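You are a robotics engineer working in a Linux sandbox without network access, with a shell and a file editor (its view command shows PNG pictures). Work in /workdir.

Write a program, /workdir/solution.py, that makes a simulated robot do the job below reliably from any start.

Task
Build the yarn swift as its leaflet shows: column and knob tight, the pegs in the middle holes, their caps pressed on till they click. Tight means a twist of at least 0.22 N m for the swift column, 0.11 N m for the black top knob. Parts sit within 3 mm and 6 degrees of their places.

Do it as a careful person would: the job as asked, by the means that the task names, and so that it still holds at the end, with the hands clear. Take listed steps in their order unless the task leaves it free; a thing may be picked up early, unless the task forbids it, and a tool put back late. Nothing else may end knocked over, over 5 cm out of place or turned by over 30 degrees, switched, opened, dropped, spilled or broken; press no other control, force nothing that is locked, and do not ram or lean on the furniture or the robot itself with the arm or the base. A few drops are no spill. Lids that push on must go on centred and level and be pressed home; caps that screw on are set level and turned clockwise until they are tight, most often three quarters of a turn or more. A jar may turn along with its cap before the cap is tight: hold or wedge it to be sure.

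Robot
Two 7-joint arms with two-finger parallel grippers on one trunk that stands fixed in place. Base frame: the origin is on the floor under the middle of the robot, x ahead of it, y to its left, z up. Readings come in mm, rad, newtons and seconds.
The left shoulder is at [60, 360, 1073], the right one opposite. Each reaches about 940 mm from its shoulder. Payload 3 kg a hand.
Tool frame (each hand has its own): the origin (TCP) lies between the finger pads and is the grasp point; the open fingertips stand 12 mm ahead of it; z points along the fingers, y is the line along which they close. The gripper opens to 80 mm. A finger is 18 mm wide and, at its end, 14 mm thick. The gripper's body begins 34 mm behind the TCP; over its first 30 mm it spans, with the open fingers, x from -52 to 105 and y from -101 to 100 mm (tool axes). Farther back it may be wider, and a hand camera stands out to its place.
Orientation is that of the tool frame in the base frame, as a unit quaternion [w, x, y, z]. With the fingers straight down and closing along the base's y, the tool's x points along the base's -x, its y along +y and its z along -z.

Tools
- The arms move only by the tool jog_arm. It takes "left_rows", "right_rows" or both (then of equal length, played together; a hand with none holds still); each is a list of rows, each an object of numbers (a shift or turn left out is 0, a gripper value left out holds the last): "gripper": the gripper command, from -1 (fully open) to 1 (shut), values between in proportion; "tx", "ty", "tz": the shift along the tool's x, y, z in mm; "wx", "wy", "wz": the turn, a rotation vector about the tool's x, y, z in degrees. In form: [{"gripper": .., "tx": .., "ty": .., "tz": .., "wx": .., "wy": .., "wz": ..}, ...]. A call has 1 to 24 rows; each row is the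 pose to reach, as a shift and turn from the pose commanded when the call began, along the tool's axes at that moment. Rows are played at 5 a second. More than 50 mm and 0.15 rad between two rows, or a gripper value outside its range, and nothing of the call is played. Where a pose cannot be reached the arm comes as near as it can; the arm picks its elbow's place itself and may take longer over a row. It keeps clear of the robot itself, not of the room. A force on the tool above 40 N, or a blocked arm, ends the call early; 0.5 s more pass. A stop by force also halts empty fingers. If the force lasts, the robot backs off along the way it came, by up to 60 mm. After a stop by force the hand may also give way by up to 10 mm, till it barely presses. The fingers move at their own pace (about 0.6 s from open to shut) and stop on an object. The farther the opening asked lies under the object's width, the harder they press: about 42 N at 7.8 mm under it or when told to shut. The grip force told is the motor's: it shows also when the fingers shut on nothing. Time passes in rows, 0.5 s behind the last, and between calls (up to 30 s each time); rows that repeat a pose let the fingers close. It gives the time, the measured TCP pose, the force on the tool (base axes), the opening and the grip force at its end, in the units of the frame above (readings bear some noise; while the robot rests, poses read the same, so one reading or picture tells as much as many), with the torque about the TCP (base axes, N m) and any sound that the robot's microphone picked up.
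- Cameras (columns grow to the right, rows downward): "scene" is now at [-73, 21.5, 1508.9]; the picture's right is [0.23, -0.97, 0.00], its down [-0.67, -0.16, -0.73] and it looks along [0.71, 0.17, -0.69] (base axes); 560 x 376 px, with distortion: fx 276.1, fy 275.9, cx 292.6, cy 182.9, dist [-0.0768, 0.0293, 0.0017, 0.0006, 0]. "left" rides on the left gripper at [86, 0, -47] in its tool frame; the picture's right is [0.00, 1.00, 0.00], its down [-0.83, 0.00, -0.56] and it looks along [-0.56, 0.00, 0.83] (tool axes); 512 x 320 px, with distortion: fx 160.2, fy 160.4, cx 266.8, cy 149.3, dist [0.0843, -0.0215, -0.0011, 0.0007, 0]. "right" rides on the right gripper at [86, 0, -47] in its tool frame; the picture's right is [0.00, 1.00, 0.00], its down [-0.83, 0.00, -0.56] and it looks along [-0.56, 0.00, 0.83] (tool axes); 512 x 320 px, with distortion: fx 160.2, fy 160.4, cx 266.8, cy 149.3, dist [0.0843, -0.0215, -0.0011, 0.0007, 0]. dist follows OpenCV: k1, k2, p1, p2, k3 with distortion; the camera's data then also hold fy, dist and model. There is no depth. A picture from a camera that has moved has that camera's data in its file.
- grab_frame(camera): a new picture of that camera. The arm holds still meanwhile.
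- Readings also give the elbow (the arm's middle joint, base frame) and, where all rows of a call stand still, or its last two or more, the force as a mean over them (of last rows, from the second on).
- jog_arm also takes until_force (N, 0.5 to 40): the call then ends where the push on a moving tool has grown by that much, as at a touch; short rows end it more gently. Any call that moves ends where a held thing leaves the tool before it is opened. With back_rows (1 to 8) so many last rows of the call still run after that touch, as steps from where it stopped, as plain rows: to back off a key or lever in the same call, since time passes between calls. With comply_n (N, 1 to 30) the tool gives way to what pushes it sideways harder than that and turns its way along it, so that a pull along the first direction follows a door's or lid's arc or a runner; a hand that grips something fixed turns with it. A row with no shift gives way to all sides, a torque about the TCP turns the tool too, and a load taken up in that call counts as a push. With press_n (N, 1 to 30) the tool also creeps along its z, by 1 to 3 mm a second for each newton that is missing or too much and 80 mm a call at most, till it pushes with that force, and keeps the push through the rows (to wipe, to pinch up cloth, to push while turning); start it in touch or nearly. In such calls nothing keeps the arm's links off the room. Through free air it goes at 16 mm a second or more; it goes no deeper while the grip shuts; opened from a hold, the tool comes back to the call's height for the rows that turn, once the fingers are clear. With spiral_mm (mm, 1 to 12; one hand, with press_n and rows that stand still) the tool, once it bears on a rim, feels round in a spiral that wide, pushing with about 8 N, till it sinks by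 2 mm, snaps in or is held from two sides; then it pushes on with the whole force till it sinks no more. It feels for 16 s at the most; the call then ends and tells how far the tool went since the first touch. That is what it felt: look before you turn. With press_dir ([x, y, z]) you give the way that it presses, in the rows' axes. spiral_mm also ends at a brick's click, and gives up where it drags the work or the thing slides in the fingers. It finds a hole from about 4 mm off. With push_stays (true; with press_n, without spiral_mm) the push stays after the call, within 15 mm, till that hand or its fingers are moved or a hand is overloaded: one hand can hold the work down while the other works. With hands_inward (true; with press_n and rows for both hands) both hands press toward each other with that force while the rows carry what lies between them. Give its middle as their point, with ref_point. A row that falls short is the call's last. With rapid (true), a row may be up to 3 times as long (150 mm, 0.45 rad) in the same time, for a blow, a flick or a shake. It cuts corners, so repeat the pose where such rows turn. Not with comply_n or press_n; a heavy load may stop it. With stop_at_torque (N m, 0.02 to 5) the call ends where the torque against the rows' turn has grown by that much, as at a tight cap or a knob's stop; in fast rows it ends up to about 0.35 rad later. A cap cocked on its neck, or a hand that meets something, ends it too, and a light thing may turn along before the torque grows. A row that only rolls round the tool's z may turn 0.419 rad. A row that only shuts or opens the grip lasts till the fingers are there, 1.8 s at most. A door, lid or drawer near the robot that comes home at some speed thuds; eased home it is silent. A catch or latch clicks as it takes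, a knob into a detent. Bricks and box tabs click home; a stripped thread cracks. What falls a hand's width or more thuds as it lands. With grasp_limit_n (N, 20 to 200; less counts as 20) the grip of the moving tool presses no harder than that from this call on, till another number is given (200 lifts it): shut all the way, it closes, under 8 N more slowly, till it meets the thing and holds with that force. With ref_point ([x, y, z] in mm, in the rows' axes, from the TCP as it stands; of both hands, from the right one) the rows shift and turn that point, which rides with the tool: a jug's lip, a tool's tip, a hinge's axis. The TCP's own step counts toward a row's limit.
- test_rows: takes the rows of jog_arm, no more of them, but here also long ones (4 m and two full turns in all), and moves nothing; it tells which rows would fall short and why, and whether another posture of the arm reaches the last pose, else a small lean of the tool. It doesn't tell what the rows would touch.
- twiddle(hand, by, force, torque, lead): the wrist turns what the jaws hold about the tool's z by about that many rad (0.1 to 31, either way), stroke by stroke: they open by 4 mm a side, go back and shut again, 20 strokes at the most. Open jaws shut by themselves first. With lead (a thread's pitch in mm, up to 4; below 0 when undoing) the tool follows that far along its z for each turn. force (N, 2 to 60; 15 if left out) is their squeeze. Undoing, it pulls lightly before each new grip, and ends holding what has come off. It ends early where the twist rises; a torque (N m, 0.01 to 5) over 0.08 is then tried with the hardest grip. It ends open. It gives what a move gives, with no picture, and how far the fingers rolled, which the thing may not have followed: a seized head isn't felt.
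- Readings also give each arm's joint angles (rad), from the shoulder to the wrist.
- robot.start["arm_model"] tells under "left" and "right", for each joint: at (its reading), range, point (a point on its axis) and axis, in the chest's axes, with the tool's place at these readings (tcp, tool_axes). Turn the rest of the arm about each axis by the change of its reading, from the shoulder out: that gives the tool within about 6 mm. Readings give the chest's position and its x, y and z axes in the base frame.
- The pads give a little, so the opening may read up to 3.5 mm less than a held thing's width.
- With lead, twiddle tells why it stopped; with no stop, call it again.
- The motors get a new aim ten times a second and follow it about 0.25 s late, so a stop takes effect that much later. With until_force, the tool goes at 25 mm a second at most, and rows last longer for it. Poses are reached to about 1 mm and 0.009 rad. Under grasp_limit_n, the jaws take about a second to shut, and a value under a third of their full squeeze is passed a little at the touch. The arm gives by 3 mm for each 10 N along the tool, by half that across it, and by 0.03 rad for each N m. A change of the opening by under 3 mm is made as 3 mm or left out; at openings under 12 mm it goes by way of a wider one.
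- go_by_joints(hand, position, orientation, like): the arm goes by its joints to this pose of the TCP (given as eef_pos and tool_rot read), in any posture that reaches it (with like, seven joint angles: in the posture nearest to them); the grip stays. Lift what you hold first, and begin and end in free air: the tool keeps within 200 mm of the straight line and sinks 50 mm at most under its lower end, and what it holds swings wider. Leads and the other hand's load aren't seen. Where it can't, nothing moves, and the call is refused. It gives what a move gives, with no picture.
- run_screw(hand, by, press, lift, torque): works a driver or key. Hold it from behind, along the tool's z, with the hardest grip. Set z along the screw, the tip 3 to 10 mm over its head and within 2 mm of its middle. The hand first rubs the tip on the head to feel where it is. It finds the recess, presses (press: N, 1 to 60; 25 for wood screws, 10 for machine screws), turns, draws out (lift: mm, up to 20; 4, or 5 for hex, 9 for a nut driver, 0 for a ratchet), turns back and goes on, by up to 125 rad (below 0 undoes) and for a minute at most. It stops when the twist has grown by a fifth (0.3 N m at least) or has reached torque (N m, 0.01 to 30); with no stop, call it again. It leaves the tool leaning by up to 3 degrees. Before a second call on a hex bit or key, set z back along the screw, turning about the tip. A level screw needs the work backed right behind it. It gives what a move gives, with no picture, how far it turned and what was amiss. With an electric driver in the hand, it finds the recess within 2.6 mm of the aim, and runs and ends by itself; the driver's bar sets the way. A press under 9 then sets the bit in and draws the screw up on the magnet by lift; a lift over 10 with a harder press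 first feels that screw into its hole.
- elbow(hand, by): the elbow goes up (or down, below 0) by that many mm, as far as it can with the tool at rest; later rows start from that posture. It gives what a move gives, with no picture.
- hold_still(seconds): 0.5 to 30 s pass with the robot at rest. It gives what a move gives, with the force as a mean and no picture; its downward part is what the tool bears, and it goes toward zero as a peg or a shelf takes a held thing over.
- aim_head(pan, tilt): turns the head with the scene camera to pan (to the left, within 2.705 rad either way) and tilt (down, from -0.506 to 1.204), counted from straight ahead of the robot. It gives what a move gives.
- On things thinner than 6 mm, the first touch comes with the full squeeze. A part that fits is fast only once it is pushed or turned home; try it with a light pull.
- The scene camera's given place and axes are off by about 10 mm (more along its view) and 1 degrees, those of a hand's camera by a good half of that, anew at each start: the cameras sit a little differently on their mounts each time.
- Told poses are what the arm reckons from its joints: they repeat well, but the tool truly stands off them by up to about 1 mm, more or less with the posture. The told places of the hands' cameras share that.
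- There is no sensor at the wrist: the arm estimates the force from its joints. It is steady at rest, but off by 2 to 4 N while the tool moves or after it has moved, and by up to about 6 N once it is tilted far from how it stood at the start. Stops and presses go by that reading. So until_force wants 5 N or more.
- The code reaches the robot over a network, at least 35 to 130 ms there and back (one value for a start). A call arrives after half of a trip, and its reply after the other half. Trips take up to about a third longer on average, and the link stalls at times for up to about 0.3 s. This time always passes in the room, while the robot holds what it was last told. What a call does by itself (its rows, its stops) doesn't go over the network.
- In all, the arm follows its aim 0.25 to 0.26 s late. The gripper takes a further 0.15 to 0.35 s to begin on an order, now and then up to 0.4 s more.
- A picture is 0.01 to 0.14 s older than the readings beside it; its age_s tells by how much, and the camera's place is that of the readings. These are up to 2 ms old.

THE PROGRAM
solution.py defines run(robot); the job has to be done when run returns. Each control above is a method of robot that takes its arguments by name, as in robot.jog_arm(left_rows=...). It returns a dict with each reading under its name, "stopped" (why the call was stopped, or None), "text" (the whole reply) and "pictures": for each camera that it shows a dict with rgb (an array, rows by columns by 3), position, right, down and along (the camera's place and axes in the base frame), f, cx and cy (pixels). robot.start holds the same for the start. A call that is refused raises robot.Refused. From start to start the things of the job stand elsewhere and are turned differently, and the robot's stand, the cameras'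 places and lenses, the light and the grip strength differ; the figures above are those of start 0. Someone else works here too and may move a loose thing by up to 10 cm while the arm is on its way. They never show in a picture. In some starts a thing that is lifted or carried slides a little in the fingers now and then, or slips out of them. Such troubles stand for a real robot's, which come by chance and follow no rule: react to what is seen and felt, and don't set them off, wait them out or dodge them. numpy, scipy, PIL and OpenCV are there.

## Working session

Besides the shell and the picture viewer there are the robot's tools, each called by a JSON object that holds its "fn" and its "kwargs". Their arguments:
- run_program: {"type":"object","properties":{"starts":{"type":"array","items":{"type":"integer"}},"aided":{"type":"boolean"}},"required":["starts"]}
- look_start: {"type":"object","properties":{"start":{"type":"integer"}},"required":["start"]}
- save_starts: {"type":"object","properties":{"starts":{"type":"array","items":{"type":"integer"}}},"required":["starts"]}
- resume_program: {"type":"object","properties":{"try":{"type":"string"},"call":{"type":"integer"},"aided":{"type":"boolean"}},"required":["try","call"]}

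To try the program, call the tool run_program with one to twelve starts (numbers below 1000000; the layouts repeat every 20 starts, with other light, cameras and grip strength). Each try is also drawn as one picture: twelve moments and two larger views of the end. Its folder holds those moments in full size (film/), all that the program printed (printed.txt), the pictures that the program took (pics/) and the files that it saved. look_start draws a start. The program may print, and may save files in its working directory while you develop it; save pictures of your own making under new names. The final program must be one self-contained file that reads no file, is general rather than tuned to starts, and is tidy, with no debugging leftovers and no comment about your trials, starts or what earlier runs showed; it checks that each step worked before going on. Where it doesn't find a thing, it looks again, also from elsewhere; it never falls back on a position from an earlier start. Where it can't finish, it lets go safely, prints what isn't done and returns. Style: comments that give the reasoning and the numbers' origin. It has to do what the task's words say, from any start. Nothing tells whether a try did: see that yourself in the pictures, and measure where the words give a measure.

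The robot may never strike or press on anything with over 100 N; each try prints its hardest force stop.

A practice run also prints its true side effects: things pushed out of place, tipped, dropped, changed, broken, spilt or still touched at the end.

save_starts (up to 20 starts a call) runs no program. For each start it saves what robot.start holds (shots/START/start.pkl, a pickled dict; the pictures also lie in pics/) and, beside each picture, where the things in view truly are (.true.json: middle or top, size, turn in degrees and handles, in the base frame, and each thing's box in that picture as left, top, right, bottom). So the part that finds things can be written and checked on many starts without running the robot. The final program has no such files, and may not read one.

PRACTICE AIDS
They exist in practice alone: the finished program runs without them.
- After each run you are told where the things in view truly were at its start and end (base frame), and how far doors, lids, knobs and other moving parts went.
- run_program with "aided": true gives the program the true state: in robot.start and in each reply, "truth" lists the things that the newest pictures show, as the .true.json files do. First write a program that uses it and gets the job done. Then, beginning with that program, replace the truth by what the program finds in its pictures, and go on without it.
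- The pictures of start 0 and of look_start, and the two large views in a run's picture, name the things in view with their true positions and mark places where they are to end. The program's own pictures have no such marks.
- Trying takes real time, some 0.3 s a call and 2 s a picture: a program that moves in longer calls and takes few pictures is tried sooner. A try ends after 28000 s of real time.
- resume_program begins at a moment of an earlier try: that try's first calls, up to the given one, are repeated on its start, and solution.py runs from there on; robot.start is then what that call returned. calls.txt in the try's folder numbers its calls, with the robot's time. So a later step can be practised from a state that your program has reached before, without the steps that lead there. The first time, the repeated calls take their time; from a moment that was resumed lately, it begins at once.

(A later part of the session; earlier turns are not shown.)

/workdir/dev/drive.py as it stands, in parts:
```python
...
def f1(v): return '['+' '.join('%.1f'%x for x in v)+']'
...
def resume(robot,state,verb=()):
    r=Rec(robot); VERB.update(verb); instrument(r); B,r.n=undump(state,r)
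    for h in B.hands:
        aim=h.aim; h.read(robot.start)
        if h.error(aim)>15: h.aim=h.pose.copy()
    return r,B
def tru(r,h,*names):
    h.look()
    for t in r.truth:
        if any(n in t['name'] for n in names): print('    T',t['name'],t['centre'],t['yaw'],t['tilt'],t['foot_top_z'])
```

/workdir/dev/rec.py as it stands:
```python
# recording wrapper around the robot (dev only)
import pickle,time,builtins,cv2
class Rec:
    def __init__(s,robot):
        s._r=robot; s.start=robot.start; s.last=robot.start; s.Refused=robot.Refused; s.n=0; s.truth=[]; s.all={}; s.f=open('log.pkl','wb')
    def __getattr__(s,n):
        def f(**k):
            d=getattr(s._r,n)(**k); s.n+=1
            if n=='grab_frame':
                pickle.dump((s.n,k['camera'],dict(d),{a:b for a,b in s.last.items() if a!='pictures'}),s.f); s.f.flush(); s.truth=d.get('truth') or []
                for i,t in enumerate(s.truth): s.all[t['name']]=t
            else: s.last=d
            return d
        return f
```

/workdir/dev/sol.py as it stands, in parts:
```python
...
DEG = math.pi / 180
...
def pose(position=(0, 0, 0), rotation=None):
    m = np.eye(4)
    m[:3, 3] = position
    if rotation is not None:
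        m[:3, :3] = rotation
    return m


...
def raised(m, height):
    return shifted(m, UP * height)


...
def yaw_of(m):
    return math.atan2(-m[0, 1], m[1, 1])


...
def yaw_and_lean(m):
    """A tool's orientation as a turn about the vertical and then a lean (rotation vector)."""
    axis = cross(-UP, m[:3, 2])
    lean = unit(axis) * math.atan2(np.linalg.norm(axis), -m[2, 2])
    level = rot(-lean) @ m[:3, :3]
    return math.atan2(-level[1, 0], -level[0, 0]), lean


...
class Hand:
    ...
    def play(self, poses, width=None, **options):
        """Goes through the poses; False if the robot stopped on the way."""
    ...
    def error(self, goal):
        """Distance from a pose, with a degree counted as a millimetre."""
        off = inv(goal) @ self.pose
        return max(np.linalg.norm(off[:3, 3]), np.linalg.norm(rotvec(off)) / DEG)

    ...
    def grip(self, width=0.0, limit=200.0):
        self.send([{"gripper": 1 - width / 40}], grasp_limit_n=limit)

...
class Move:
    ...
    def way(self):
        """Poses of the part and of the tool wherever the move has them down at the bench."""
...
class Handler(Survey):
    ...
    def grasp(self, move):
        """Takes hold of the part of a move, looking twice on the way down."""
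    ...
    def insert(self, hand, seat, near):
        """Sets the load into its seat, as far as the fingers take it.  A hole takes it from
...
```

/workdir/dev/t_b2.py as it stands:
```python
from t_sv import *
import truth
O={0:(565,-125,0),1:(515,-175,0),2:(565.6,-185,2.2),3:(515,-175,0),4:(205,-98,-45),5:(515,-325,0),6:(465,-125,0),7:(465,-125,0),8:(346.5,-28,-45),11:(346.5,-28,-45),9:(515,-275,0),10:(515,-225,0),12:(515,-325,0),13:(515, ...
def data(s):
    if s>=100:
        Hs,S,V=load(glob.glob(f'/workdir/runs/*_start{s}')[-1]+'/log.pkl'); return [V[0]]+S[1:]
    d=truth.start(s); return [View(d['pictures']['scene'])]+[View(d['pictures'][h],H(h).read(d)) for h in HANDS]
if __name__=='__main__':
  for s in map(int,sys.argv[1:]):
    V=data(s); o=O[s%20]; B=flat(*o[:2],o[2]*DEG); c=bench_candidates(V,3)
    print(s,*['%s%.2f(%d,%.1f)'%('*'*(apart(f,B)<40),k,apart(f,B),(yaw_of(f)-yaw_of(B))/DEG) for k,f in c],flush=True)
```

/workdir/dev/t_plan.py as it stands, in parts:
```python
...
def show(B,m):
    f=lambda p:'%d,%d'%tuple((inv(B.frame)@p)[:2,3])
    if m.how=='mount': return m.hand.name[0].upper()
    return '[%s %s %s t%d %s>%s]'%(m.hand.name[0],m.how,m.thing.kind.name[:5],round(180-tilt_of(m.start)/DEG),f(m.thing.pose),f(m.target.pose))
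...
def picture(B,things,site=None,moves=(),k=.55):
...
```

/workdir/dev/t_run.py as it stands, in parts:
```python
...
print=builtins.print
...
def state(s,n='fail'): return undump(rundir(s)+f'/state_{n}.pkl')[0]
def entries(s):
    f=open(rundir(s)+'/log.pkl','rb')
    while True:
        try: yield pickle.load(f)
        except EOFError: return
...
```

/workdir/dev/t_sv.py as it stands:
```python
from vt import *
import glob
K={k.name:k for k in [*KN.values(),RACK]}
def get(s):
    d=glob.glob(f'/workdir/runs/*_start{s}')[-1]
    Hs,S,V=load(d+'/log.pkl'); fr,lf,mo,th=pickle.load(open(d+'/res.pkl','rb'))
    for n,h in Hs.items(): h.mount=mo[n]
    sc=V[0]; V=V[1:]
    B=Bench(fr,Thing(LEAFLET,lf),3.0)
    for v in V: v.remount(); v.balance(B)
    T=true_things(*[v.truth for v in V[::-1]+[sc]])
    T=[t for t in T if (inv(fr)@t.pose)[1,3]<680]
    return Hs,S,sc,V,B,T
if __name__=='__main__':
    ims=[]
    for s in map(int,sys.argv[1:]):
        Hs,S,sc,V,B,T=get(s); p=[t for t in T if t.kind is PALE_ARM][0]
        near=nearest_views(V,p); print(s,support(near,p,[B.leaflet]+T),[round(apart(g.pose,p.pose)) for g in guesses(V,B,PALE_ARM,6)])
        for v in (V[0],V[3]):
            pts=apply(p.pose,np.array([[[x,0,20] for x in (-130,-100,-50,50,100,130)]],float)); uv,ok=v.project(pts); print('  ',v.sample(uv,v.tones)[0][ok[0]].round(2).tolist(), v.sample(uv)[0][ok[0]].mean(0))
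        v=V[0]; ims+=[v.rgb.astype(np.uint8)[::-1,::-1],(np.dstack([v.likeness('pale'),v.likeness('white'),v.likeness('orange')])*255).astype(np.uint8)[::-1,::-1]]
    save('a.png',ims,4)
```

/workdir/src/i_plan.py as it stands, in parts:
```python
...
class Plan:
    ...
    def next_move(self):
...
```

```bash
cd /workdir; cat dev/drive.py; cat dev/t_run.py; cat dev/vt.py | head -60
```

```text
# dev driver: runs the real Builder with logging, state dumps and truth comparisons
import resource,sys,os,time,pickle,traceback,io
sys.path.insert(0,'/workdir/dev')
from vt import *
import sol
from rec import Rec
from xlib import print
KINDS={k.name:k for k in [*KN.values(),RACK,LEAFLET,BENCH,UNSEEN]}
class P(pickle.Pickler):
    def persistent_id(s,o):
        if isinstance(o,Kind): return o.name
        if isinstance(o,Rec): return 'robot'
def dump(o,f): 
    with open(f,'wb') as h: P(h).dump(o)
def undump(f,r=None):
    class U(pickle.Unpickler):
        def persistent_load(s,i): return r if i=='robot' else KINDS[i]
    return U(open(f,'rb')).load()
def f1(v): return '['+' '.join('%.1f'%x for x in v)+']'
def truth_of(r,kind,place):
    T=[t for t in r.truth or [] if KN.get(t['name'].split()[0]) is kind]
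    if not T: return None
    t=min(T,key=lambda t:math.dist(t['centre'][:2],place[:2]))
    return t
def cmp(r,th):
    t=truth_of(r,th.kind,th.place)
    if t is None: return th.kind.name[:5]+' -'
    c=apply(th.pose,(0,0,th.kind.size[2]/2))
    s='%s d%s'%(th.kind.name[:5],f1([c[0]-t['centre'][0],c[1]-t['centre'][1],th.place[2]-t['foot_top_z'][0]]))
    if th.kind.is_bar: s+=' y%.1f'%(wrap(yaw_of(th.pose)-t['yaw']*DEG,math.pi)/DEG)
    if t['tilt'] or tilt_of(th.pose)>DEG: s+=' t%.0f/%s'%(tilt_of(th.pose)/DEG,t['tilt'])
    return s
def show(B,m):
    f=lambda p:'%d,%d'%tuple((inv(B.frame)@p)[:2,3])
    return '%s %s %s t%d %s>%s'%(m.hand.name[0],m.how,m.thing.kind.name,round(180-tilt_of(m.start)/DEG),f(m.thing.pose),f(m.target.pose if m.target else m.end))
def wrapm(cls,name,before=None,after=None):
    f=getattr(cls,name)
    def g(s,*a,**k):
        if before: before(s,*a,**k)
        out=f(s,*a,**k)
        if after: after(s,out,*a,**k)
        return out
    setattr(cls,name,g)
VERB=set()
def tilted(r): return [(t['name'],t['centre'],t['tilt']) for t in r.all.values() if t['tilt']>3]
def instrument(r):
    sol.print=print
    for n in ('mount','carry','drag','lift'): wrapm(Builder,n,before=lambda s,m:print('#%d t=%.0f'%(r.n,r.last['time_s']),show(s.bench,m)))
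    wrapm(Builder,'finish',before=lambda s,p:print('#%d t=%.0f finish'%(r.n,r.last['time_s']),p.kind.name))
    def sup(s,v,t):
        e=Evidence(v,t,s.scene()); return '%.2f*%.2f/%d'%(e.edges,e.colour,e.seen)
    wrapm(Builder,'refit',after=lambda s,o,v,t,*a:'fit' in VERB and print('   refit',cmp(r,t),sup(s,v,t)))
    wrapm(Builder,'refit_swift',after=lambda s,o,v,*k:'fit' in VERB and print('   swift',' '.join(cmp(r,t)+' '+sup(s,v,t) for t in (k or s.swift.built()[:1]+s.swift.built()[1:][-2:])),'LEANING' if s.swift.leaning else ''))
    def lal(s,v,h,**k):
        t=v.load[0]; 'fit' in VERB and print('   load',cmp(r,t),'in hand',f1(h.load.pose[:3,3]),sup(s,[v],t))
    wrapm(Builder,'look_at_load',after=lal)
    def lu(s,c,h,seat,near):
        b=s.swift.bearer[seat]; v=Thing(h.load.kind,h.pose@h.load.pose)
        a,t=truth_of(r,v.kind,v.place),truth_of(r,(b if b.kind in(PEG,PALE_ARM,DARK_ARM,STUDDED_FOOT) and seat.kind is not DARK_ARM else s.swift.part(COLUMN)).kind,b.place)
        if a and t:
            goal=np.array(t['centre'][:2])
            if seat.kind is PEG:
                d=heading(t['yaw']*DEG)[:2]; goal=goal+115*d*np.sign(d@(seat.place[:2]-goal))
            e=np.r_[np.array(a['centre'][:2])+(c[:2,3]-h.pose[:2,3])-goal,0]
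            print('   aim error (tool xy)',f1((e@c[:3,:3])[:2]),'tilts',a['tilt'],t['tilt'],'seat tilt %.1f'%(tilt_of(seat.pose)/DEG))
    wrapm(Builder,'line_up',after=lu)
    wrapm(Hand,'glide',after=lambda s,o,g,st,**k:'feel' in VERB and (s.load or s.opening<18 or s.lag()>1) and print('     glide z %.1f lag %.1f F%s op %.1f'%(s.pose[2,3]-745,s.lag(),f1(s.force),s.opening),(s.stopped or '')[:30]))
    wrapm(Builder,'feel_in',before=lambda s,*a:setattr(s,'_n',r.n),after=lambda s,o,h,c,d,se:print('   feel_in',o,'searches',r.n-s._n-1-len(d)))
    wrapm(Hand,'mean_twist',after=lambda s,o,*a:print('     mean twist %.3f gf %.0f'%(o,r.last[s.name+'_grip_force'])))
    wrapm(Builder,'tighten_knob',before=lambda s,*a:setattr(s,'_n',r.n),after=lambda s,o,h,k:print('   knob',o,'steps',(r.n-s._n-10)//2,cmp(r,k),cmp(r,s.swift.foot),'feet %.1f askew %.1f'%(yaw_of(inv(s.swift.site)@s.swift.foot.pose)/DEG,s.swift.askew()/DEG)))
    wrapm(Hand,'press',after=lambda s,o,*a:print('     pressed',o,f1(s.force),'z %.1f'%(s.pose[2,3]-745),s.stopped or ''))
    def snd(s,o,*a,**k):
        L=[l for l in r.last['text'].split('\n') if 'heard' in l or 'left the' in l or 'slid' in l or 'slip' in l]
        if L or (s.stopped and 'as much as' not in s.stopped): print('     !#%d'%r.n,(s.stopped or '')[:90],[l[:40] for l in L],'z %.0f op %.1f'%(s.pose[2,3]-745,s.opening))
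    wrapm(Hand,'send',after=snd)
    wrapm(Builder,'prepare',after=lambda B,o:print('prepared cpu %.0f'%time.process_time(),len(B.things),'things; site',f1([*(inv(B.bench.frame)@B.swift.site)[:2,3],yaw_of(inv(B.bench.frame)@B.swift.site)/DEG])))
    def sk(B,o,v,kind):
        t=B.things[-1]; print('   #%d seek'%r.n,kind.name,'->',len(B.things)>B._c and (cmp(r,t),f1(apply(inv(B.bench.frame),t.middle)),'fallen' if t.fallen else '',t in B.swift.parts,sup(B,nearest_views(v,t),t)))
    wrapm(Builder,'seek',before=lambda B,*a:setattr(B,'_c',len(B.things)),after=sk)
    wrapm(Builder,'take_stock',after=lambda B,o:print('   #%d stock; missing'%r.n,[k.name for k in B.missing(KIT)],'| tilted:',tilted(r)))
    wrapm(Builder,'inspect',after=lambda B,o:print('   inspected askew %.1f'%(B.swift.askew()/DEG),[cmp(r,p) for p in B.swift.parts if p.kind is PEG]))
    step=Builder.step
    def st(B):
        dump((B,r.n),'state_%d.pkl'%r.n)
        try: step(B)
        except Exception as e:
            print('#%d TROUBLE'%r.n,repr(e)[:150],'@',[f.name for f in traceback.extract_tb(e.__traceback__) if f.name not in('g','st')][1:]); dump((B,r.n),'trouble_%d.pkl'%r.n)
            if not isinstance(e,Trouble): print(traceback.format_exc()[-900:])
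            raise
    Builder.step=st
def dropper(r,drops,by_seat=False):
    """opens the fingers in the middle of a loaded move; drops = list of (kind name, nth take of that kind, fraction)"""
    takes={}
    def count(B,o,m):
        k=m.thing.kind; takes[k.name]=takes.get(k.name,0)+1
        if by_seat: takes[k.name]=(m.how=='mount')*(1+sum(p.kind is k for p in B.swift.built()))
    wrapm(Builder,'take',after=count)
    send=Hand.send
    def s2(h,rows,**o):
        for d in drops:
            far=math.hypot(rows[-1].get('tx',0),rows[-1].get('ty',0))
            if h.load and h.load.kind.name==d[0] and takes.get(d[0])==d[1] and far>55 and len(rows)>3:
                drops.remove(d); k=int(d[2]*(len(rows)-3)); rows=[dict(x) for x in rows[:k+4]]; rows[k]['gripper']=1-(h.load.kind.grip_width+8)/40
                send(h,rows,**o); print('   DROP',d,'z %.0f'%(h.pose[2,3]-745)); h.stopped='dropped for the test'; return
        send(h,rows,**o)
    Hand.send=s2
def drive(robot,verb=(),drops=None,troubles=6,until=None):
    r=Rec(robot); VERB.update(verb); instrument(r); sol.MOST_TROUBLES=troubles
    if drops: dropper(r,drops,True)
    if until:
        step=Builder.step
        def st(B):
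            step(B); B.done=B.done or until(B)
        Builder.step=st
    try: sol.run(r)
    except Exception: print('#%d'%r.n,traceback.format_exc()[-600:])
    print('END #%d t=%.0f cpu %.0f mem %d'%(r.n,r.last['time_s'],time.process_time(),resource.getrusage(0).ru_maxrss//1024))
def resume(robot,state,verb=()):
    r=Rec(robot); VERB.update(verb); instrument(r); B,r.n=undump(state,r)
    for h in B.hands:
        aim=h.aim; h.read(robot.start)
        if h.error(aim)>15: h.aim=h.pose.copy()
    return r,B
def tru(r,h,*names):
    h.look()
    for t in r.truth:
        if any(n in t['name'] for n in names): print('    T',t['name'],t['centre'],t['yaw'],t['tilt'],t['foot_top_z'])
from drive import *
import glob,builtins
print=builtins.print
def rundir(s): return sorted(glob.glob(f'/workdir/runs/*{s}*'))[-1]
def state(s,n='fail'): return undump(rundir(s)+f'/state_{n}.pkl')[0]
def entries(s):
    f=open(rundir(s)+'/log.pkl','rb')
    while True:
        try: yield pickle.load(f)
        except EOFError: return
def views(s,B,ns):
    out=[]
    for tag,c,d,last in entries(s):
        if tag in ns:
            h=H(c).read(last); h.mount=B.hands[HANDS.index(c)].mount; v=View(d['pictures'][c],h).balance(B.bench); v.truth=d.get('truth'); v.n=tag; out.append(v)
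    return out
def piclist(s): return [(t,c) for t,c,_,_ in entries(s)]
# vision test helpers
import sys,time,pickle
sys.path.insert(0,'/workdir/dev')
from sol import *
np.set_printoptions(precision=2,suppress=True,linewidth=170)
KN={'studded':STUDDED_FOOT,'cross':CROSS_FOOT,'white':RING,'brass':WASHER,'pale':PALE_ARM,'dark':DARK_ARM,'skein':PEG,'swift':COLUMN,'black':KNOB,'green':CAP}
class H:
    def __init__(s,name): s.name=name; s.mount=NOMINAL_MOUNT.copy(); s.load=None
    def read(s,d):
        h=s.name; q=d[h+'_tool_rot']; s.pose=pose(d[h+'_eef_pos'],Rotation.from_quat([*q[1:],q[0]]).as_matrix()); s.opening=d[h+'_opening']; return s
def load(f):
    Hs={h:H(h) for h in HANDS}; V=[]; S=[]
    for tag,c,d,last in pickle.load(open(f,'rb')):
        if tag=='start':
            S=[View(d['pictures']['scene'])]+[View(d['pictures'][h],Hs[h].read(d)) for h in HANDS]; S[0].truth=d.get('truth'); continue
        v=View(d['pictures'][c],None if c=='scene' else Hs[c].read(last)); v.tag=tag; v.truth=d.get('truth'); V.append(v)
    return Hs,S,V
def true_things(*truths):
    out=[]
    for T in truths:
        for t in T or []:
            k=KN.get(t['name'].split()[0])
            if k is None: continue
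            p=flat(*t['centre'][:2],t['yaw']*DEG,t['foot_top_z'][0])
            if not any(o.kind is k and apart(o.pose,p)<6 for o in out): out.append(Thing(k,p))
    return out
def rack_of(things):
    P=np.array([t.place for t in things if t.kind is PEG]); d=P[P[:,0].argmax()]-P[P[:,0].argmin()]
    return Thing(RACK,flat(*P.mean(0)[:2],math.atan2(d[1],d[0])))
def draw(v,things,scene=None,k=3,box=None):
    im=cv2.resize(v.rgb.clip(0,255).astype(np.uint8),None,fx=k,fy=k,interpolation=cv2.INTER_CUBIC)
    for t in things:
        o=Outline(v,t,scene or things)
        for p,n in zip(o.uv,o.normal):
            q=((p+.5)*k-.5).round().astype(int); im[q[1],q[0]]=(0,255,255)
            if k>4: cv2.circle(im,tuple(q.tolist()),1,(0,255,255),-1); r=(q+n*4).round().astype(int); cv2.circle(im,tuple(r.tolist()),0,(255,0,255),-1)
    return im
def save(name,ims,cols):
    h=max(i.shape[0] for i in ims); w=max(i.shape[1] for i in ims); W=np.zeros((h*-(-len(ims)//cols),w*cols,3),np.uint8)
    for k,i in enumerate(ims): W[k//cols*h:k//cols*h+i.shape[0],k%cols*w:k%cols*w+i.shape[1]]=i
    cv2.imwrite('/workdir/view/'+name,W[...,::-1])
FLAT=np.array([5,5,0,0,0,3*DEG])
def mount_err(h): return np.r_[h.mount[:3,3]-NOMINAL_MOUNT[:3,3],rotvec(inv(NOMINAL_MOUNT)@h.mount)/DEG]
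```

```bash
cd /workdir; cut -c1-190 runs/040_start200/out.txt | head -40; ls runs/040_start200 | head -30
```

```text
prepared cpu 450 17 things; site [150.0 300.0 30.0]
#55 t=109 l drag studded foot t0 250,361>250,370
   refit studd d[-0.7 1.5 0.0] y-0.2 0.70*0.76/113
   refit studd d[-0.6 2.2 0.0] y-0.3 0.72*0.73/163
   refit studd d[-1.1 2.2 0.0] y0.2 0.73*0.76/136
#65 t=157 l drag cross foot t0 189,179>49,429
   refit cross d[0.3 1.9 0.0] y0.0 0.74*0.86/80
   refit cross d[0.8 1.9 0.0] y0.1 0.72*0.88/107
     !#75  ['heard: thud'] z 24 op 49.5
#77 TROUBLE Trouble("the cross foot doesn't show where it should be") @ ['make', 'drag', 'refit']
Trouble: the cross foot doesn't show where it should be.
   #105 seek cross foot -> False
   #130 seek cross foot -> False
   #157 seek cross foot -> False
   #181 seek cross foot -> False
   #181 stock; missing ['cross foot'] | tilted: [('cross foot', [347.0, 369.0, 18.0], 90)]
#181 t=383 l carry column t8 331,343>270,190
   refit colum d[-0.8 1.5 0.0] 0.43*0.74/134
   refit colum d[-0.3 1.7 0.0] 0.51*0.74/161
   load colum d[-0.2 1.3 0.0] in hand [7.8 0.2 56.7] 0.60*0.77/96
   load colum d[0.2 1.6 0.2] in hand [9.7 0.2 69.4] 0.58*0.80/130
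     glide z 69.7 lag -0.7 F[0.0 0.1 -1.7] op 8.9 
   refit colum d[-0.5 1.7 0.0] 0.44*0.78/157
#197 t=411 l carry brass washer t8 333,460>310,449
   refit brass d[-1.0 2.0 0.0] 0.61*0.88/42
   refit brass d[-1.0 1.4 0.0] 0.68*0.83/75
   load brass d[-0.7 0.9 0.0] in hand [4.7 0.2 13.0] 0.71*0.82/61
   load brass d[0.5 1.6 -0.1] in hand [4.7 0.2 13.0] 0.72*0.68/59
     glide z 13.6 lag -0.2 F[-0.7 0.3 1.0] op 22.4 
   refit brass d[-0.0 1.1 0.0] 0.55*0.86/70
#213 t=430 l carry black knob t13 334,247>50,70
   refit black d[-1.5 1.5 0.0] 0.59*0.62/51
   refit black d[-1.4 1.5 0.0] 0.51*0.36/92
   load black d[-1.0 1.8 -0.0] in hand [4.3 0.2 21.9] 0.72*0.39/47
   load black d[-0.6 2.2 0.0] in hand [4.2 0.4 22.0] 0.67*0.32/63
     glide z 23.3 lag 0.6 F[-0.3 0.5 -1.1] op 30.4 
   refit black d[0.6 1.7 0.0] 0.61*0.70/88
#229 t=453 r carry green cap t25 347,74>170,30
   refit green d[0.4 -0.0 0.0] 0.51*0.88/33
   refit green d[2.0 0.5 0.0] 0.45*0.67/65
calls.txt
film
film.png
log.pkl
out.txt
pics
printed.txt
solution.py
state_0.pkl
state_1013.pkl
state_181.pkl
state_197.pkl
state_213.pkl
state_229.pkl
state_248.pkl
state_266.pkl
state_376.pkl
state_480.pkl
state_55.pkl
state_585.pkl
state_65.pkl
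state_691.pkl
state_77.pkl
state_796.pkl
state_907.pkl
trouble_1013.pkl
trouble_266.pkl
trouble_376.pkl
trouble_480.pkl
trouble_585.pkl
```

```bash
cd /workdir; sed -n 60,80p runs/040_start200/calls.txt | cut -c1-200; ls runs/040_start200/pics | sed -n 1,60p | tr '\n' ' '; cat dev/t_plan.py | head -50; cat dev/mont.py
```

```text
60 147.8 s jog_arm
61 149.5 s jog_arm
62 153.8 s jog_arm
63 155.0 s jog_arm
64 157.2 s jog_arm
65 157.2 s grab_frame
66 159.1 s jog_arm
67 160.1 s elbow
68 163.2 s jog_arm
69 163.3 s grab_frame
70 165.1 s jog_arm
71 165.2 s grab_frame
72 167.5 s jog_arm
73 169.1 s jog_arm
74 173.5 s jog_arm
75 174.7 s jog_arm
76 176.9 s jog_arm
77 176.9 s grab_frame
78 178.0 s jog_arm
79 180.8 s jog_arm
80 183.6 s jog_arm
000_left.json 000_left.png 000_right.json 000_right.png 000_scene.json 000_scene.png 003_scene.json 003_scene.png 005_scene.json 005_scene.png 007_left.json 007_left.png 010_left.json 010_left.png 012_left.json 012_left.png 015_left.json 015_left.png 017_left.json 017_left.png 020_left.json 020_left.png 022_left.json 022_left.png 031_right.json 031_right.png 034_right.json 034_right.png 036_right.json 036_right.png 039_right.json 039_right.png 041_right.json 041_right.png 044_right.json 044_right.png 046_right.json 046_right.png 052_right.json 052_right.png 054_right.json 054_right.png 059_left.json 059_left.png 063_left.json 063_left.png 065_left.json 065_left.png 067_left.json 067_left.png 070_left.json 070_left.png 072_left.json 072_left.png 079_left.json 079_left.png 084_left.json 084_left.png 086_left.json 086_left.png from t_sv import *
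from t_b2 import O
import os
class R0:
    def __init__(s,d): s.start=d
def layout(s):
    f=f'lay{s%20}.pkl'
    if not os.path.exists(f):
        d=glob.glob(f'/workdir/runs/*_start{120+s%20}')[-1]; L=pickle.load(open(d+'/log.pkl','rb')); o=O[s%20]; fr=flat(*o[:2],o[2]*DEG)
        T=[t for t in true_things(*[x[2].get('truth') for x in L[::-1]]) if (inv(fr)@t.pose)[1,3]<680]
        pickle.dump((fr,[(t.kind.name,t.pose) for t in T],{k:v for k,v in L[0][2].items() if k!='pictures'}),open(f,'wb'))
    fr,T,st=pickle.load(open(f,'rb')); T=[Thing(K[n],p) for n,p in T]
    P=np.array([t.place for t in T if t.kind is PEG])
    return Bench(fr,leaflet_on(fr,13*DEG),2.0),[Hand(R0(st),h) for h in HANDS],[rack_of(T)],T
def show(B,m):
    f=lambda p:'%d,%d'%tuple((inv(B.frame)@p)[:2,3])
    if m.how=='mount': return m.hand.name[0].upper()
    return '[%s %s %s t%d %s>%s]'%(m.hand.name[0],m.how,m.thing.kind.name[:5],round(180-tilt_of(m.start)/DEG),f(m.thing.pose),f(m.target.pose))
CL={'orange':(230,120,30),'pale':(240,220,150),'brown':(120,60,40),'white':(255,255,255),'black':(0,0,0),'brass':(200,170,0),'green':(0,170,0),None:(220,220,220)}
def picture(B,things,site=None,moves=(),k=.55):
    im=np.full((int(560*k),int(720*k),3),110,np.uint8); P=lambda p:tuple(((np.array([695,510])-apply(inv(B.frame),p)[[1,0]])*k).astype(int).tolist())
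    cv2.rectangle(im,P(apply(B.frame,(0,0,0))),P(apply(B.frame,(500,670,0))),(150,150,150),-1)
    def dr(t,th):
        l,w,_=t.kind.size
        if t.kind.is_bar or t.kind is LEAFLET:
            c=np.array([P(apply(t.pose,(a*l/2,b*w/2,0))) for a,b in((1,1),(1,-1),(-1,-1),(-1,1))]); cv2.fillConvexPoly(im,c,CL[t.kind.colour]) if th<0 else cv2.polylines(im,[c],True,CL[t.kind.colour],1)
        else: cv2.circle(im,P(t.place),int(w/2*k),CL[t.kind.colour],th)
    for t in [B.leaflet]+things: dr(t,-1)
    if site is not None:
        for t in seats_at(site):
            if t.kind.is_bar: dr(t,1)
    for m in moves:
        if m.how!='mount': dr(m.target,1); cv2.line(im,P(m.thing.place),P(m.target.place),(255,0,0) if m.hand.name=='left' else (0,0,255),1)
    return im
if __name__=='__main__':
  for s in map(int,sys.argv[1:]):
    B,hands,fixed,T=layout(s); t0=time.time(); site=choose_site(B,hands,fixed,T); t1=time.time()-t0; moves=[]
    if site is None: print(s,len(T),'NO SITE %.0fs'%t1,flush=True)
    else:
        moves=Plan(B,hands,fixed,T,seats_at(site)).rehearse(20); r=inv(B.frame)@site
        print(s,'%.0fs'%t1,'site %d,%d,%d'%(*r[:2,3],round(yaw_of(r)/DEG)),''.join(show(B,m) for m in moves),flush=True)
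    im=picture(B,fixed+T,site,moves); cv2.putText(im,str(s),(5,20),0,.6,(255,255,0),2); cv2.imwrite(f'/workdir/view/p{s:02d}.png',im[...,::-1])
import sys
from PIL import Image, ImageDraw
# mont.py out cols scale rot files...
out,cols,sc,rot=sys.argv[1],int(sys.argv[2]),float(sys.argv[3]),int(sys.argv[4])
ims=[]
for f in sys.argv[5:]:
    box=None
    if ':' in f: f,b=f.split(':'); box=tuple(map(int,b.split(',')))
    im=Image.open(f).convert('RGB')
    if box: im=im.crop(box)
    im=im.resize((int(im.width*sc),int(im.height*sc)),Image.BICUBIC)
    if rot: im=im.rotate(rot,expand=True)
    ImageDraw.Draw(im).text((2,2),f.split('/')[-1],fill=(255,255,0))
    ims.append(im)
w=max(i.width for i in ims);h=max(i.height for i in ims)
W=Image.new('RGB',(w*cols,h*((len(ims)+cols-1)//cols)))
for k,i in enumerate(ims): W.paste(i,((k%cols)*w,(k//cols)*h))
W.save(out)
```

```bash
cd /workdir/dev; export OMP_NUM_THREADS=1; cat > t_x.py <<'E'
from t_run import *
from t_plan import picture
B=state('040_start200',65)
t0=time.time(); m=B.next_move(); print(time.time()-t0, show(B.bench,m))
F=inv(B.bench.frame)
print('start',(F@m.thing.pose)[:3,3],yaw_of(F@m.thing.pose)/DEG,'end',(F@m.target.pose)[:3,3],yaw_of(F@m.target.pose)/DEG,'tool',(inv(m.thing.pose)@m.start)[:3,3])
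im=picture(B.bench,B.things,B.swift.site,[m],k=.7); cv2.imwrite('/workdir/view/a.png',im[...,::-1])
E
python3 t_x.py; cd ..; python3 dev/mont.py view/b.png 2 1 0 view/a.png runs/040_start200/pics/072_left.png runs/040_start200/pics/079_left.png runs/040_start200/pics/084_left.png
```

```text
0.9033641815185547 l drag cross foot t0 189,179>49,429
start [189.69 179.13   0.  ] 177.0200996105587 end [ 50. 430.   0.] 102.02009961055867 tool [114.  -0.  24.]
```

View /workdir/view/b.png

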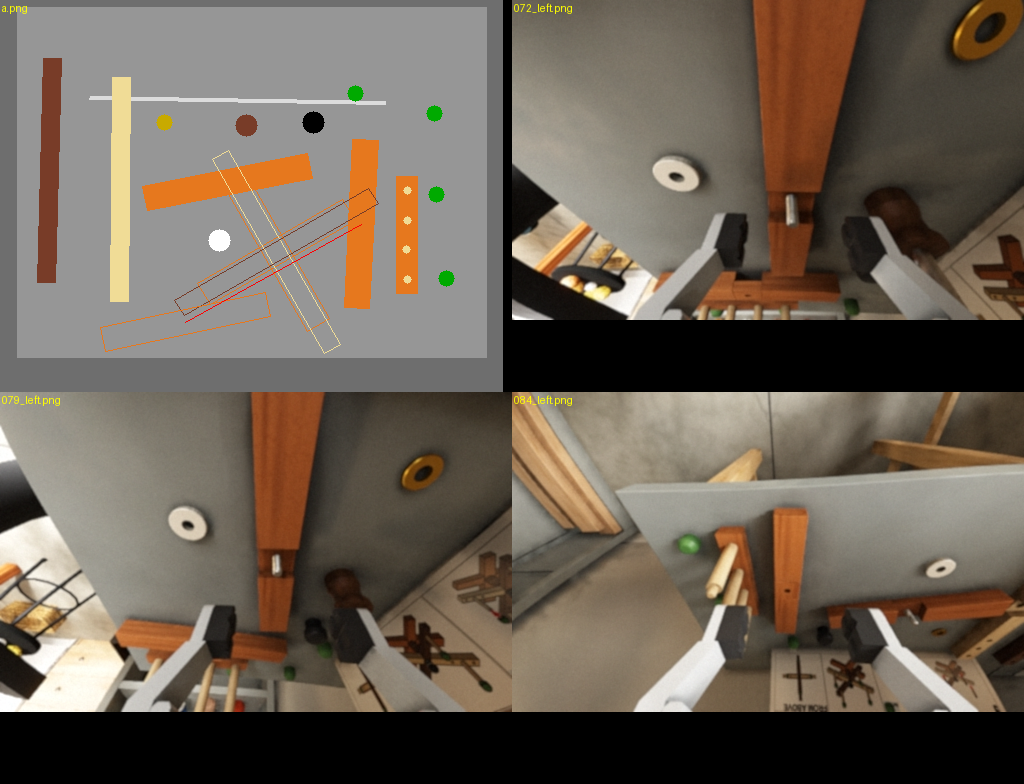

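```bash
cd /workdir; ls runs/040_start200/pics | grep png | sed -n 28,36p | tr '\n' ' '; sed -n 66,78p runs/040_start200/calls.txt; python3 - <<'E'
import pickle,sys
sys.path.insert(0,'/workdir/dev')
from t_run import *
for tag,c,d,last in entries('040_start200'):
    if tag!='start' and 64<=tag<=86:
        print(tag,c,np.round(last[c+'_eef_pos']),last[c+'_opening'],[(t['name'],t['centre'],t['yaw'],t['tilt']) for t in d.get('truth',[]) if 'cross' in t['name']])
E
```

```text
079_left.png 084_left.png 086_left.png 093_left.png 098_left.png 1001_right.png 1006_left.png 1008_left.png 100_left.png 66 159.1 s jog_arm
67 160.1 s elbow
68 163.2 s jog_arm
69 163.3 s grab_frame
70 165.1 s jog_arm
71 165.2 s grab_frame
72 167.5 s jog_arm
73 169.1 s jog_arm
74 173.5 s jog_arm
75 174.7 s jog_arm
76 176.9 s jog_arm
77 176.9 s grab_frame
78 178.0 s jog_arm
65 left [764. 268. 840.] 49.5 [('cross foot', [708.0, 55.0, 756.0], -3.0, 0)]
69 left [594.  60. 880.] 49.5 [('cross foot', [708.0, 55.0, 756.0], -3.0, 0)]
71 left [594.  62. 794.] 49.5 [('cross foot', [708.0, 55.0, 756.0], -3.0, 0)]
77 left [543. 417. 840.] 49.5 [('cross foot', [347.0, 369.0, 18.0], 151.0, 90)]
81 left [608. 416. 975.] 79.5 [('cross foot', [347.0, 369.0, 18.0], 151.0, 90)]
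83 left [628. 176. 975.] 79.5 [('cross foot', [347.0, 369.0, 18.0], 151.0, 90)]
86 left [778. 316. 924.] 79.5 [('cross foot', [347.0, 369.0, 18.0], 151.0, 90)]
```

```bash
cd /workdir; cat dev/rec.py; ls runs/040_start200/film; grep -n "" runs/040_start200/printed.txt | head; python3 dev/mont.py view/b.png 2 1 0 runs/040_start200/pics/086_left.png runs/040_start200/pics/093_left.png $(ls runs/040_start200/film/* | head -2)
```

```text
# recording wrapper around the robot (dev only)
import pickle,time,builtins,cv2
class Rec:
    def __init__(s,robot):
        s._r=robot; s.start=robot.start; s.last=robot.start; s.Refused=robot.Refused; s.n=0; s.truth=[]; s.all={}; s.f=open('log.pkl','wb')
    def __getattr__(s,n):
        def f(**k):
            d=getattr(s._r,n)(**k); s.n+=1
            if n=='grab_frame':
                pickle.dump((s.n,k['camera'],dict(d),{a:b for a,b in s.last.items() if a!='pictures'}),s.f); s.f.flush(); s.truth=d.get('truth') or []
                for i,t in enumerate(s.truth): s.all[t['name']]=t
            else: s.last=d
            return d
        return f
00_0s.png
01_48s.png
02_104s.png
03_224s.png
04_315s.png
05_492s.png
06_680s.png
07_999s.png
08_1170s.png
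09_1454s.png
10_1703s.png
11_2069s.png
```

View /workdir/view/b.png

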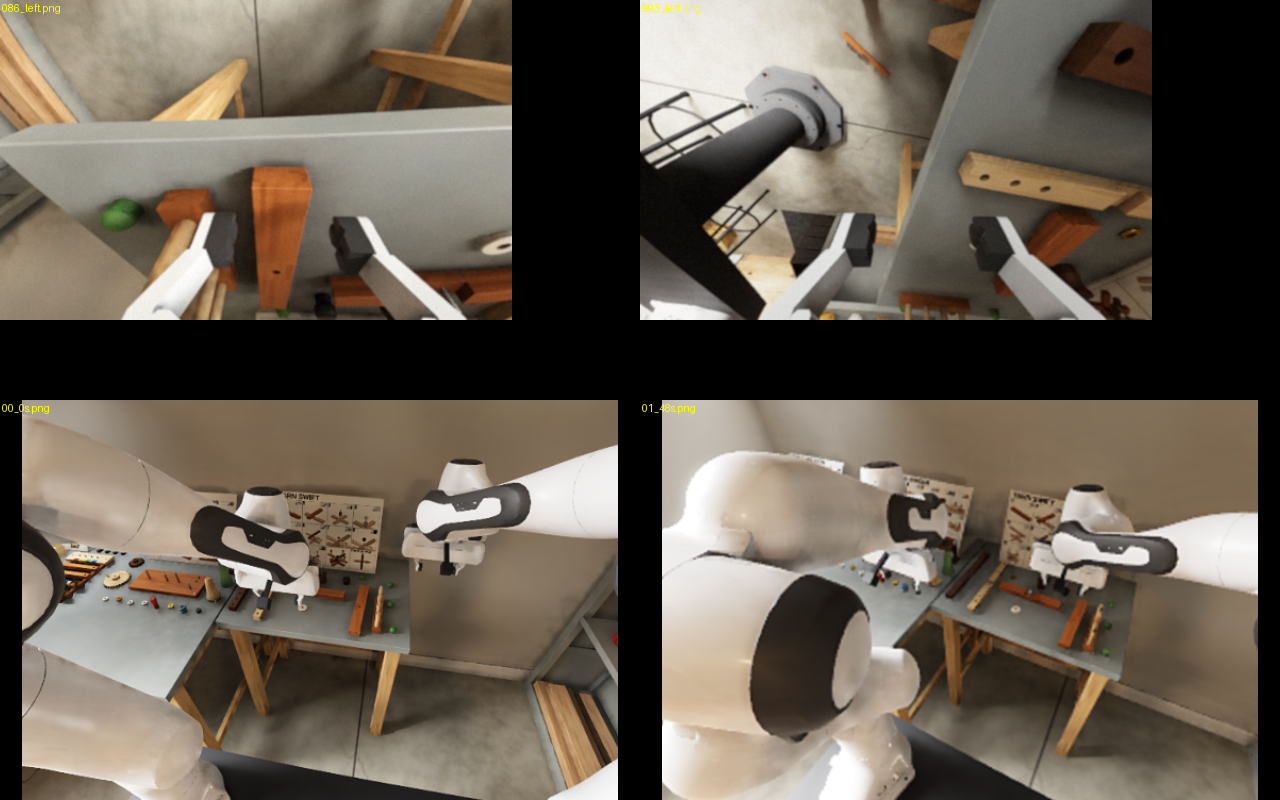

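```bash
cd /workdir; cp solution.py dev/stub_drops.py; cat > solution.py <<'E'
import sys
sys.path.insert(0,'/workdir/dev')
from drive import *
def run(robot):
    r,B=resume(robot,'/workdir/runs/040_start200/state_65.pkl',('fit','feel'))
    m=B.next_move(); print(show(B.bench,m)); h=m.hand
    B.grasp(m); print('opening',h.opening,r.last['left_grip_force']); tru(r,h,'cross')
    tools=raised(m.way()[1],0.7)
    for k in range(0,18,3):
        h.play(list(tools[k:k+3])); print(k,'err %.1f'%h.error(tools[k+2]),f1(h.pose[:3,3]),'yaw %.0f'%(yaw_and_lean(h.pose)[0]/DEG),h.opening,f1(h.force),h.stopped,r.last['left_joint angles']); tru(r,h,'cross')
E
echo ok
```

```text
ok
```

{"fn": "resume_program", "kwargs": {"try": "040_start200", "call": 65, "aided": true}}

```text
start 200: the program ran to its end; ended at 178 s after 21 calls; force stops 0; side effects: ys foot is still touched; picture: runs/041_start200/film.png
truly, at the start (base frame, mm): studded swift foot middle [769.0, 238.0, 762.0], turned -93.0 degrees; cross foot middle [708.0, 55.0, 756.0], turned -3.0 degrees; white bearing ring middle [684.0, 258.0, 748.0], turned 171.0 degrees; brass washer middle [853.0, 336.0, 747.0], turned -160.0 degrees; pale swift arm middle [757.0, 399.0, 755.0], turned -1.0 degrees; dark swift arm middle [785.0, 500.0, 755.0], turned -2.0 degrees; skein peg middle [630.0, -11.0, 791.0], turned -90.0 degrees; skein peg middle [672.0, -11.0, 791.0], turned -90.0 degrees; skein peg middle [714.0, -11.0, 791.0], turned -90.0 degrees; skein peg middle [756.0, -11.0, 791.0], turned -90.0 degrees; swift column middle [849.0, 219.0, 785.0], turned -177.0 degrees; black top knob middle [853.0, 124.0, 757.0], turned 175.0 degrees; green peg cap middle [630.0, -67.0, 754.0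], turned -38.0 degrees; green peg cap middle [752.0, -55.0, 754.0], turned -97.0 degrees; green peg cap middle [866.0, -49.0, 754.0], turned -98.0 degrees; green peg cap middle [895.0, 64.0, 754.0], turned 88.0 degrees
truly, at the end (base frame, mm): studded swift foot middle [769.0, 243.0, 762.0], turned -79.0 degrees; cross foot middle [569.0, 306.0, 756.0], turned -78.0 degrees; white bearing ring middle [684.0, 258.0, 748.0], turned 171.0 degrees; brass washer middle [853.0, 336.0, 747.0], turned -160.0 degrees; pale swift arm middle [757.0, 399.0, 755.0], turned -1.0 degrees; dark swift arm middle [785.0, 500.0, 755.0], turned -2.0 degrees; skein peg middle [630.0, -11.0, 791.0], turned -90.0 degrees; skein peg middle [672.0, -11.0, 791.0], turned -90.0 degrees; skein peg middle [714.0, -11.0, 791.0], turned -90.0 degrees; skein peg middle [756.0, -11.0, 791.0], turned -90.0 degrees; swift column middle [849.0, 219.0, 785.0], turned -177.0 degrees; black top knob middle [853.0, 124.0, 757.0], turned 175.0 degrees; green peg cap middle [630.0, -67.0, 754.0], turned -38.0 degrees; green peg cap middle [752.0, -55.0, 754.0], turned -97.0 degrees; green peg cap middle [866.0, -49.0, 754.0], turned -98.0 degrees; green peg cap middle [895.0, 64.0, 754.0], turned 88.0 degrees
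```

```bash
cd /workdir; cut -c1-200 runs/041_start200/out.txt
```

```text
l drag cross foot t0 189,179>49,429
   refit cross d[0.1 1.9 0.0] y0.1 0.75*0.85/80
   refit cross d[0.5 1.7 0.0] y0.1 0.71*0.85/107
opening 35.6 34.2
    T cross foot [708.0, 55.0, 756.0] -3.0 0 [745.0, 767.0]
0 err 0.3 [580.6 109.0 769.7] yaw -12 35.6 [-0.4 0.4 -1.0] None [0.208, 0.623, 0.222, 2.075, -0.284, 0.475, 0.442]
    T cross foot [691.0, 85.0, 756.0] -12.0 0 [745.0, 768.0]
3 err 0.9 [563.2 177.7 769.5] yaw -25 35.6 [-2.6 0.3 0.7] None [0.058, 0.55, 0.251, 2.227, -0.342, 0.401, 0.157]
    T cross foot [666.0, 129.0, 757.0] -25.0 0 [745.0, 768.0]
6 err 0.7 [553.3 244.1 769.3] yaw -38 35.6 [-0.8 1.7 -0.7] None [-0.105, 0.508, 0.281, 2.321, -0.401, 0.36, -0.147]
    T cross foot [642.0, 173.0, 756.0] -38.0 0 [745.0, 767.0]
9 err 0.7 [546.3 306.8 769.3] yaw -51 35.6 [-1.9 -0.1 -1.5] None [-0.269, 0.485, 0.309, 2.375, -0.459, 0.339, -0.456]
    T cross foot [617.0, 217.0, 756.0] -52.0 0 [745.0, 768.0]
12 err 0.5 [544.1 364.7 769.3] yaw -65 35.6 [-0.9 0.8 -1.0] None [-0.438, 0.487, 0.347, 2.389, -0.504, 0.333, -0.777]
    T cross foot [593.0, 261.0, 757.0] -65.0 0 [745.0, 769.0]
15 err 1.2 [544.8 417.2 768.5] yaw -78 35.6 [-1.8 1.4 0.1] None [-0.576, 0.501, 0.377, 2.372, -0.553, 0.351, -1.077]
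    T cross foot [569.0, 306.0, 756.0] -78.0 0 [745.0, 767.0]
```

```bash
cd /workdir; cat > solution.py <<'E'
import sys
sys.path.insert(0,'/workdir/dev')
from drive import *
def run(robot):
    r,B=resume(robot,'/workdir/runs/040_start200/state_65.pkl',('fit','feel'))
    m=B.next_move(); print(show(B.bench,m)); h=m.hand
    B.grasp(m); print('opening',h.opening,r.last['left_grip_force'])
    tools=raised(m.way()[1],0.7)
    h.play([*tools,tools[-1]]); print('err %.1f'%h.error(tools[-1]),f1(h.pose[:3,3]),'yaw %.0f'%(yaw_and_lean(h.pose)[0]/DEG),h.opening,f1(h.force),h.stopped,r.last['left_joint angles']); print(r.last['text']); tru(r,h,'cross')
    h.grip(m.opening); tru(r,h,'cross')
E
echo ok
```

```text
ok
```

{"fn": "resume_program", "kwargs": {"try": "040_start200", "call": 65, "aided": true}}

```text
start 200: the program ran to its end; ended at 175 s after 12 calls; force stops 0; side effects: ys foot on the floor; picture: runs/042_start200/film.png
truly, at the start (base frame, mm): studded swift foot middle [769.0, 238.0, 762.0], turned -93.0 degrees; cross foot middle [708.0, 55.0, 756.0], turned -3.0 degrees; white bearing ring middle [684.0, 258.0, 748.0], turned 171.0 degrees; brass washer middle [853.0, 336.0, 747.0], turned -160.0 degrees; pale swift arm middle [757.0, 399.0, 755.0], turned -1.0 degrees; dark swift arm middle [785.0, 500.0, 755.0], turned -2.0 degrees; skein peg middle [630.0, -11.0, 791.0], turned -90.0 degrees; skein peg middle [672.0, -11.0, 791.0], turned -90.0 degrees; skein peg middle [714.0, -11.0, 791.0], turned -90.0 degrees; skein peg middle [756.0, -11.0, 791.0], turned -90.0 degrees; swift column middle [849.0, 219.0, 785.0], turned -177.0 degrees; black top knob middle [853.0, 124.0, 757.0], turned 175.0 degrees; green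 peg cap middle [630.0, -67.0, 754.0], turned -38.0 degrees; green peg cap middle [752.0, -55.0, 754.0], turned -97.0 degrees; green peg cap middle [866.0, -49.0, 754.0], turned -98.0 degrees; green peg cap middle [895.0, 64.0, 754.0], turned 88.0 degrees
truly, at the end (base frame, mm): studded swift foot middle [769.0, 243.0, 762.0], turned -79.0 degrees; cross foot middle [378.0, 441.0, 145.0], turned 123.0 degrees; white bearing ring middle [684.0, 258.0, 748.0], turned 171.0 degrees; brass washer middle [853.0, 336.0, 747.0], turned -160.0 degrees; pale swift arm middle [757.0, 399.0, 755.0], turned -1.0 degrees; dark swift arm middle [785.0, 500.0, 755.0], turned -2.0 degrees; skein peg middle [630.0, -11.0, 791.0], turned -90.0 degrees; skein peg middle [672.0, -11.0, 791.0], turned -90.0 degrees; skein peg middle [714.0, -11.0, 791.0], turned -90.0 degrees; skein peg middle [756.0, -11.0, 791.0], turned -90.0 degrees; swift column middle [849.0, 219.0, 785.0], turned -177.0 degrees; black top knob middle [853.0, 124.0, 757.0], turned 175.0 degrees; green peg cap middle [630.0, -67.0, 754.0], turned -38.0 degrees; green peg cap middle [752.0, -55.0, 754.0], turned -97.0 degrees; green peg cap middle [866.0, -49.0, 754.0], turned -98.0 degrees; green peg cap middle [895.0, 64.0, 754.0], turned 88.0 degrees
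```

```bash
cd /workdir; cut -c1-200 runs/042_start200/out.txt | grep -v "^right"
```

```text
l drag cross foot t0 189,179>49,429
   refit cross d[0.3 1.9 0.0] y0.1 0.74*0.77/80
   refit cross d[0.9 1.7 0.0] y0.2 0.71*0.87/106
opening 35.6 33.8
err 0.4 [544.4 417.3 769.3] yaw -78 35.6 [-0.9 -1.0 0.5] None [-0.581, 0.499, 0.382, 2.372, -0.548, 0.354, -1.08]
time_s: 173.7
left_eef_pos: [544.4, 417.3, 769.3]
left_tool_rot: [-0.002, 0.629, 0.778, -0.002]
left_ft_force: [-0.9, -1.0, 0.5]
left_wrist_torque: [0.24, -0.12, 0.06]
left_opening: 35.6
left_grip_force: 33.8
left_joint angles: [-0.581, 0.499, 0.382, 2.372, -0.548, 0.354, -1.08]
left_elbow: [259.0, 453.9, 1314.1]
left joints allow a turn about the tool's z of: [2.967, -4.363]
chest position: [0.1, 0.0, 1073.2]
chest axes: [[1.0, 0.0001, -0.0001], [-0.0001, 1.0, 0.0], [0.0001, 0.0, 1.0]]
head pan, tilt: [0.476, 0.747]
    T cross foot [568.0, 306.0, 756.0] -78.0 0 [745.0, 767.0]
     !#76  ['heard: thud'] z 25 op 49.5
    T cross foot [395.0, 416.0, 165.0] 124.0 119 [116.0, 214.0]
```

```bash
cd /workdir; cat > solution.py <<'E'
import sys
sys.path.insert(0,'/workdir/dev')
from drive import *
def run(robot):
    r,B=resume(robot,'/workdir/runs/040_start200/state_65.pkl',('fit','feel'))
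    m=B.next_move(); print(show(B.bench,m)); h=m.hand
    B.grasp(m); print('opening',h.opening,r.last['left_grip_force'])
    tools=raised(m.way()[1],0.7)[:11]
    h.play([*tools,tools[-1]]); print('err %.1f'%h.error(tools[-1]),f1(h.pose[:3,3]),'yaw %.0f'%(yaw_and_lean(h.pose)[0]/DEG),h.opening,f1(h.force)); tru(r,h,'cross')
    h.grip(m.opening); tru(r,h,'cross'); r.hold_still(seconds=1); tru(r,h,'cross')
E
echo ok
```

```text
ok
```

{"fn": "resume_program", "kwargs": {"try": "040_start200", "call": 65, "aided": true}}

```text
start 200: the program ran to its end; ended at 176 s after 14 calls; force stops 0; side effects: none; picture: runs/043_start200/film.png
truly, at the start (base frame, mm): studded swift foot middle [769.0, 238.0, 762.0], turned -93.0 degrees; cross foot middle [708.0, 55.0, 756.0], turned -3.0 degrees; white bearing ring middle [684.0, 258.0, 748.0], turned 171.0 degrees; brass washer middle [853.0, 336.0, 747.0], turned -160.0 degrees; pale swift arm middle [757.0, 399.0, 755.0], turned -1.0 degrees; dark swift arm middle [785.0, 500.0, 755.0], turned -2.0 degrees; skein peg middle [630.0, -11.0, 791.0], turned -90.0 degrees; skein peg middle [672.0, -11.0, 791.0], turned -90.0 degrees; skein peg middle [714.0, -11.0, 791.0], turned -90.0 degrees; skein peg middle [756.0, -11.0, 791.0], turned -90.0 degrees; swift column middle [849.0, 219.0, 785.0], turned -177.0 degrees; black top knob middle [853.0, 124.0, 757.0], turned 175.0 degrees; green peg cap middle [630.0, -67.0, 754.0], turned -38.0 degrees; green peg cap middle [752.0, -55.0, 754.0], turned -97.0 degrees; green peg cap middle [866.0, -49.0, 754.0], turned -98.0 degrees; green peg cap middle [895.0, 64.0, 754.0], turned 88.0 degrees
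truly, at the end (base frame, mm): studded swift foot middle [769.0, 243.0, 762.0], turned -79.0 degrees; cross foot middle [624.0, 201.0, 755.0], turned -48.0 degrees; white bearing ring middle [684.0, 258.0, 748.0], turned 171.0 degrees; brass washer middle [853.0, 336.0, 747.0], turned -160.0 degrees; pale swift arm middle [757.0, 399.0, 755.0], turned -1.0 degrees; dark swift arm middle [785.0, 500.0, 755.0], turned -2.0 degrees; skein peg middle [630.0, -11.0, 791.0], turned -90.0 degrees; skein peg middle [672.0, -11.0, 791.0], turned -90.0 degrees; skein peg middle [714.0, -11.0, 791.0], turned -90.0 degrees; skein peg middle [756.0, -11.0, 791.0], turned -90.0 degrees; swift column middle [849.0, 219.0, 785.0], turned -177.0 degrees; black top knob middle [853.0, 124.0, 757.0], turned 175.0 degrees; green peg cap middle [630.0, -67.0, 754.0], turned -38.0 degrees; green peg cap middle [752.0, -55.0, 754.0], turned -97.0 degrees; green peg cap middle [866.0, -49.0, 754.0], turned -98.0 degrees; green peg cap middle [895.0, 64.0, 754.0], turned 88.0 degrees
```

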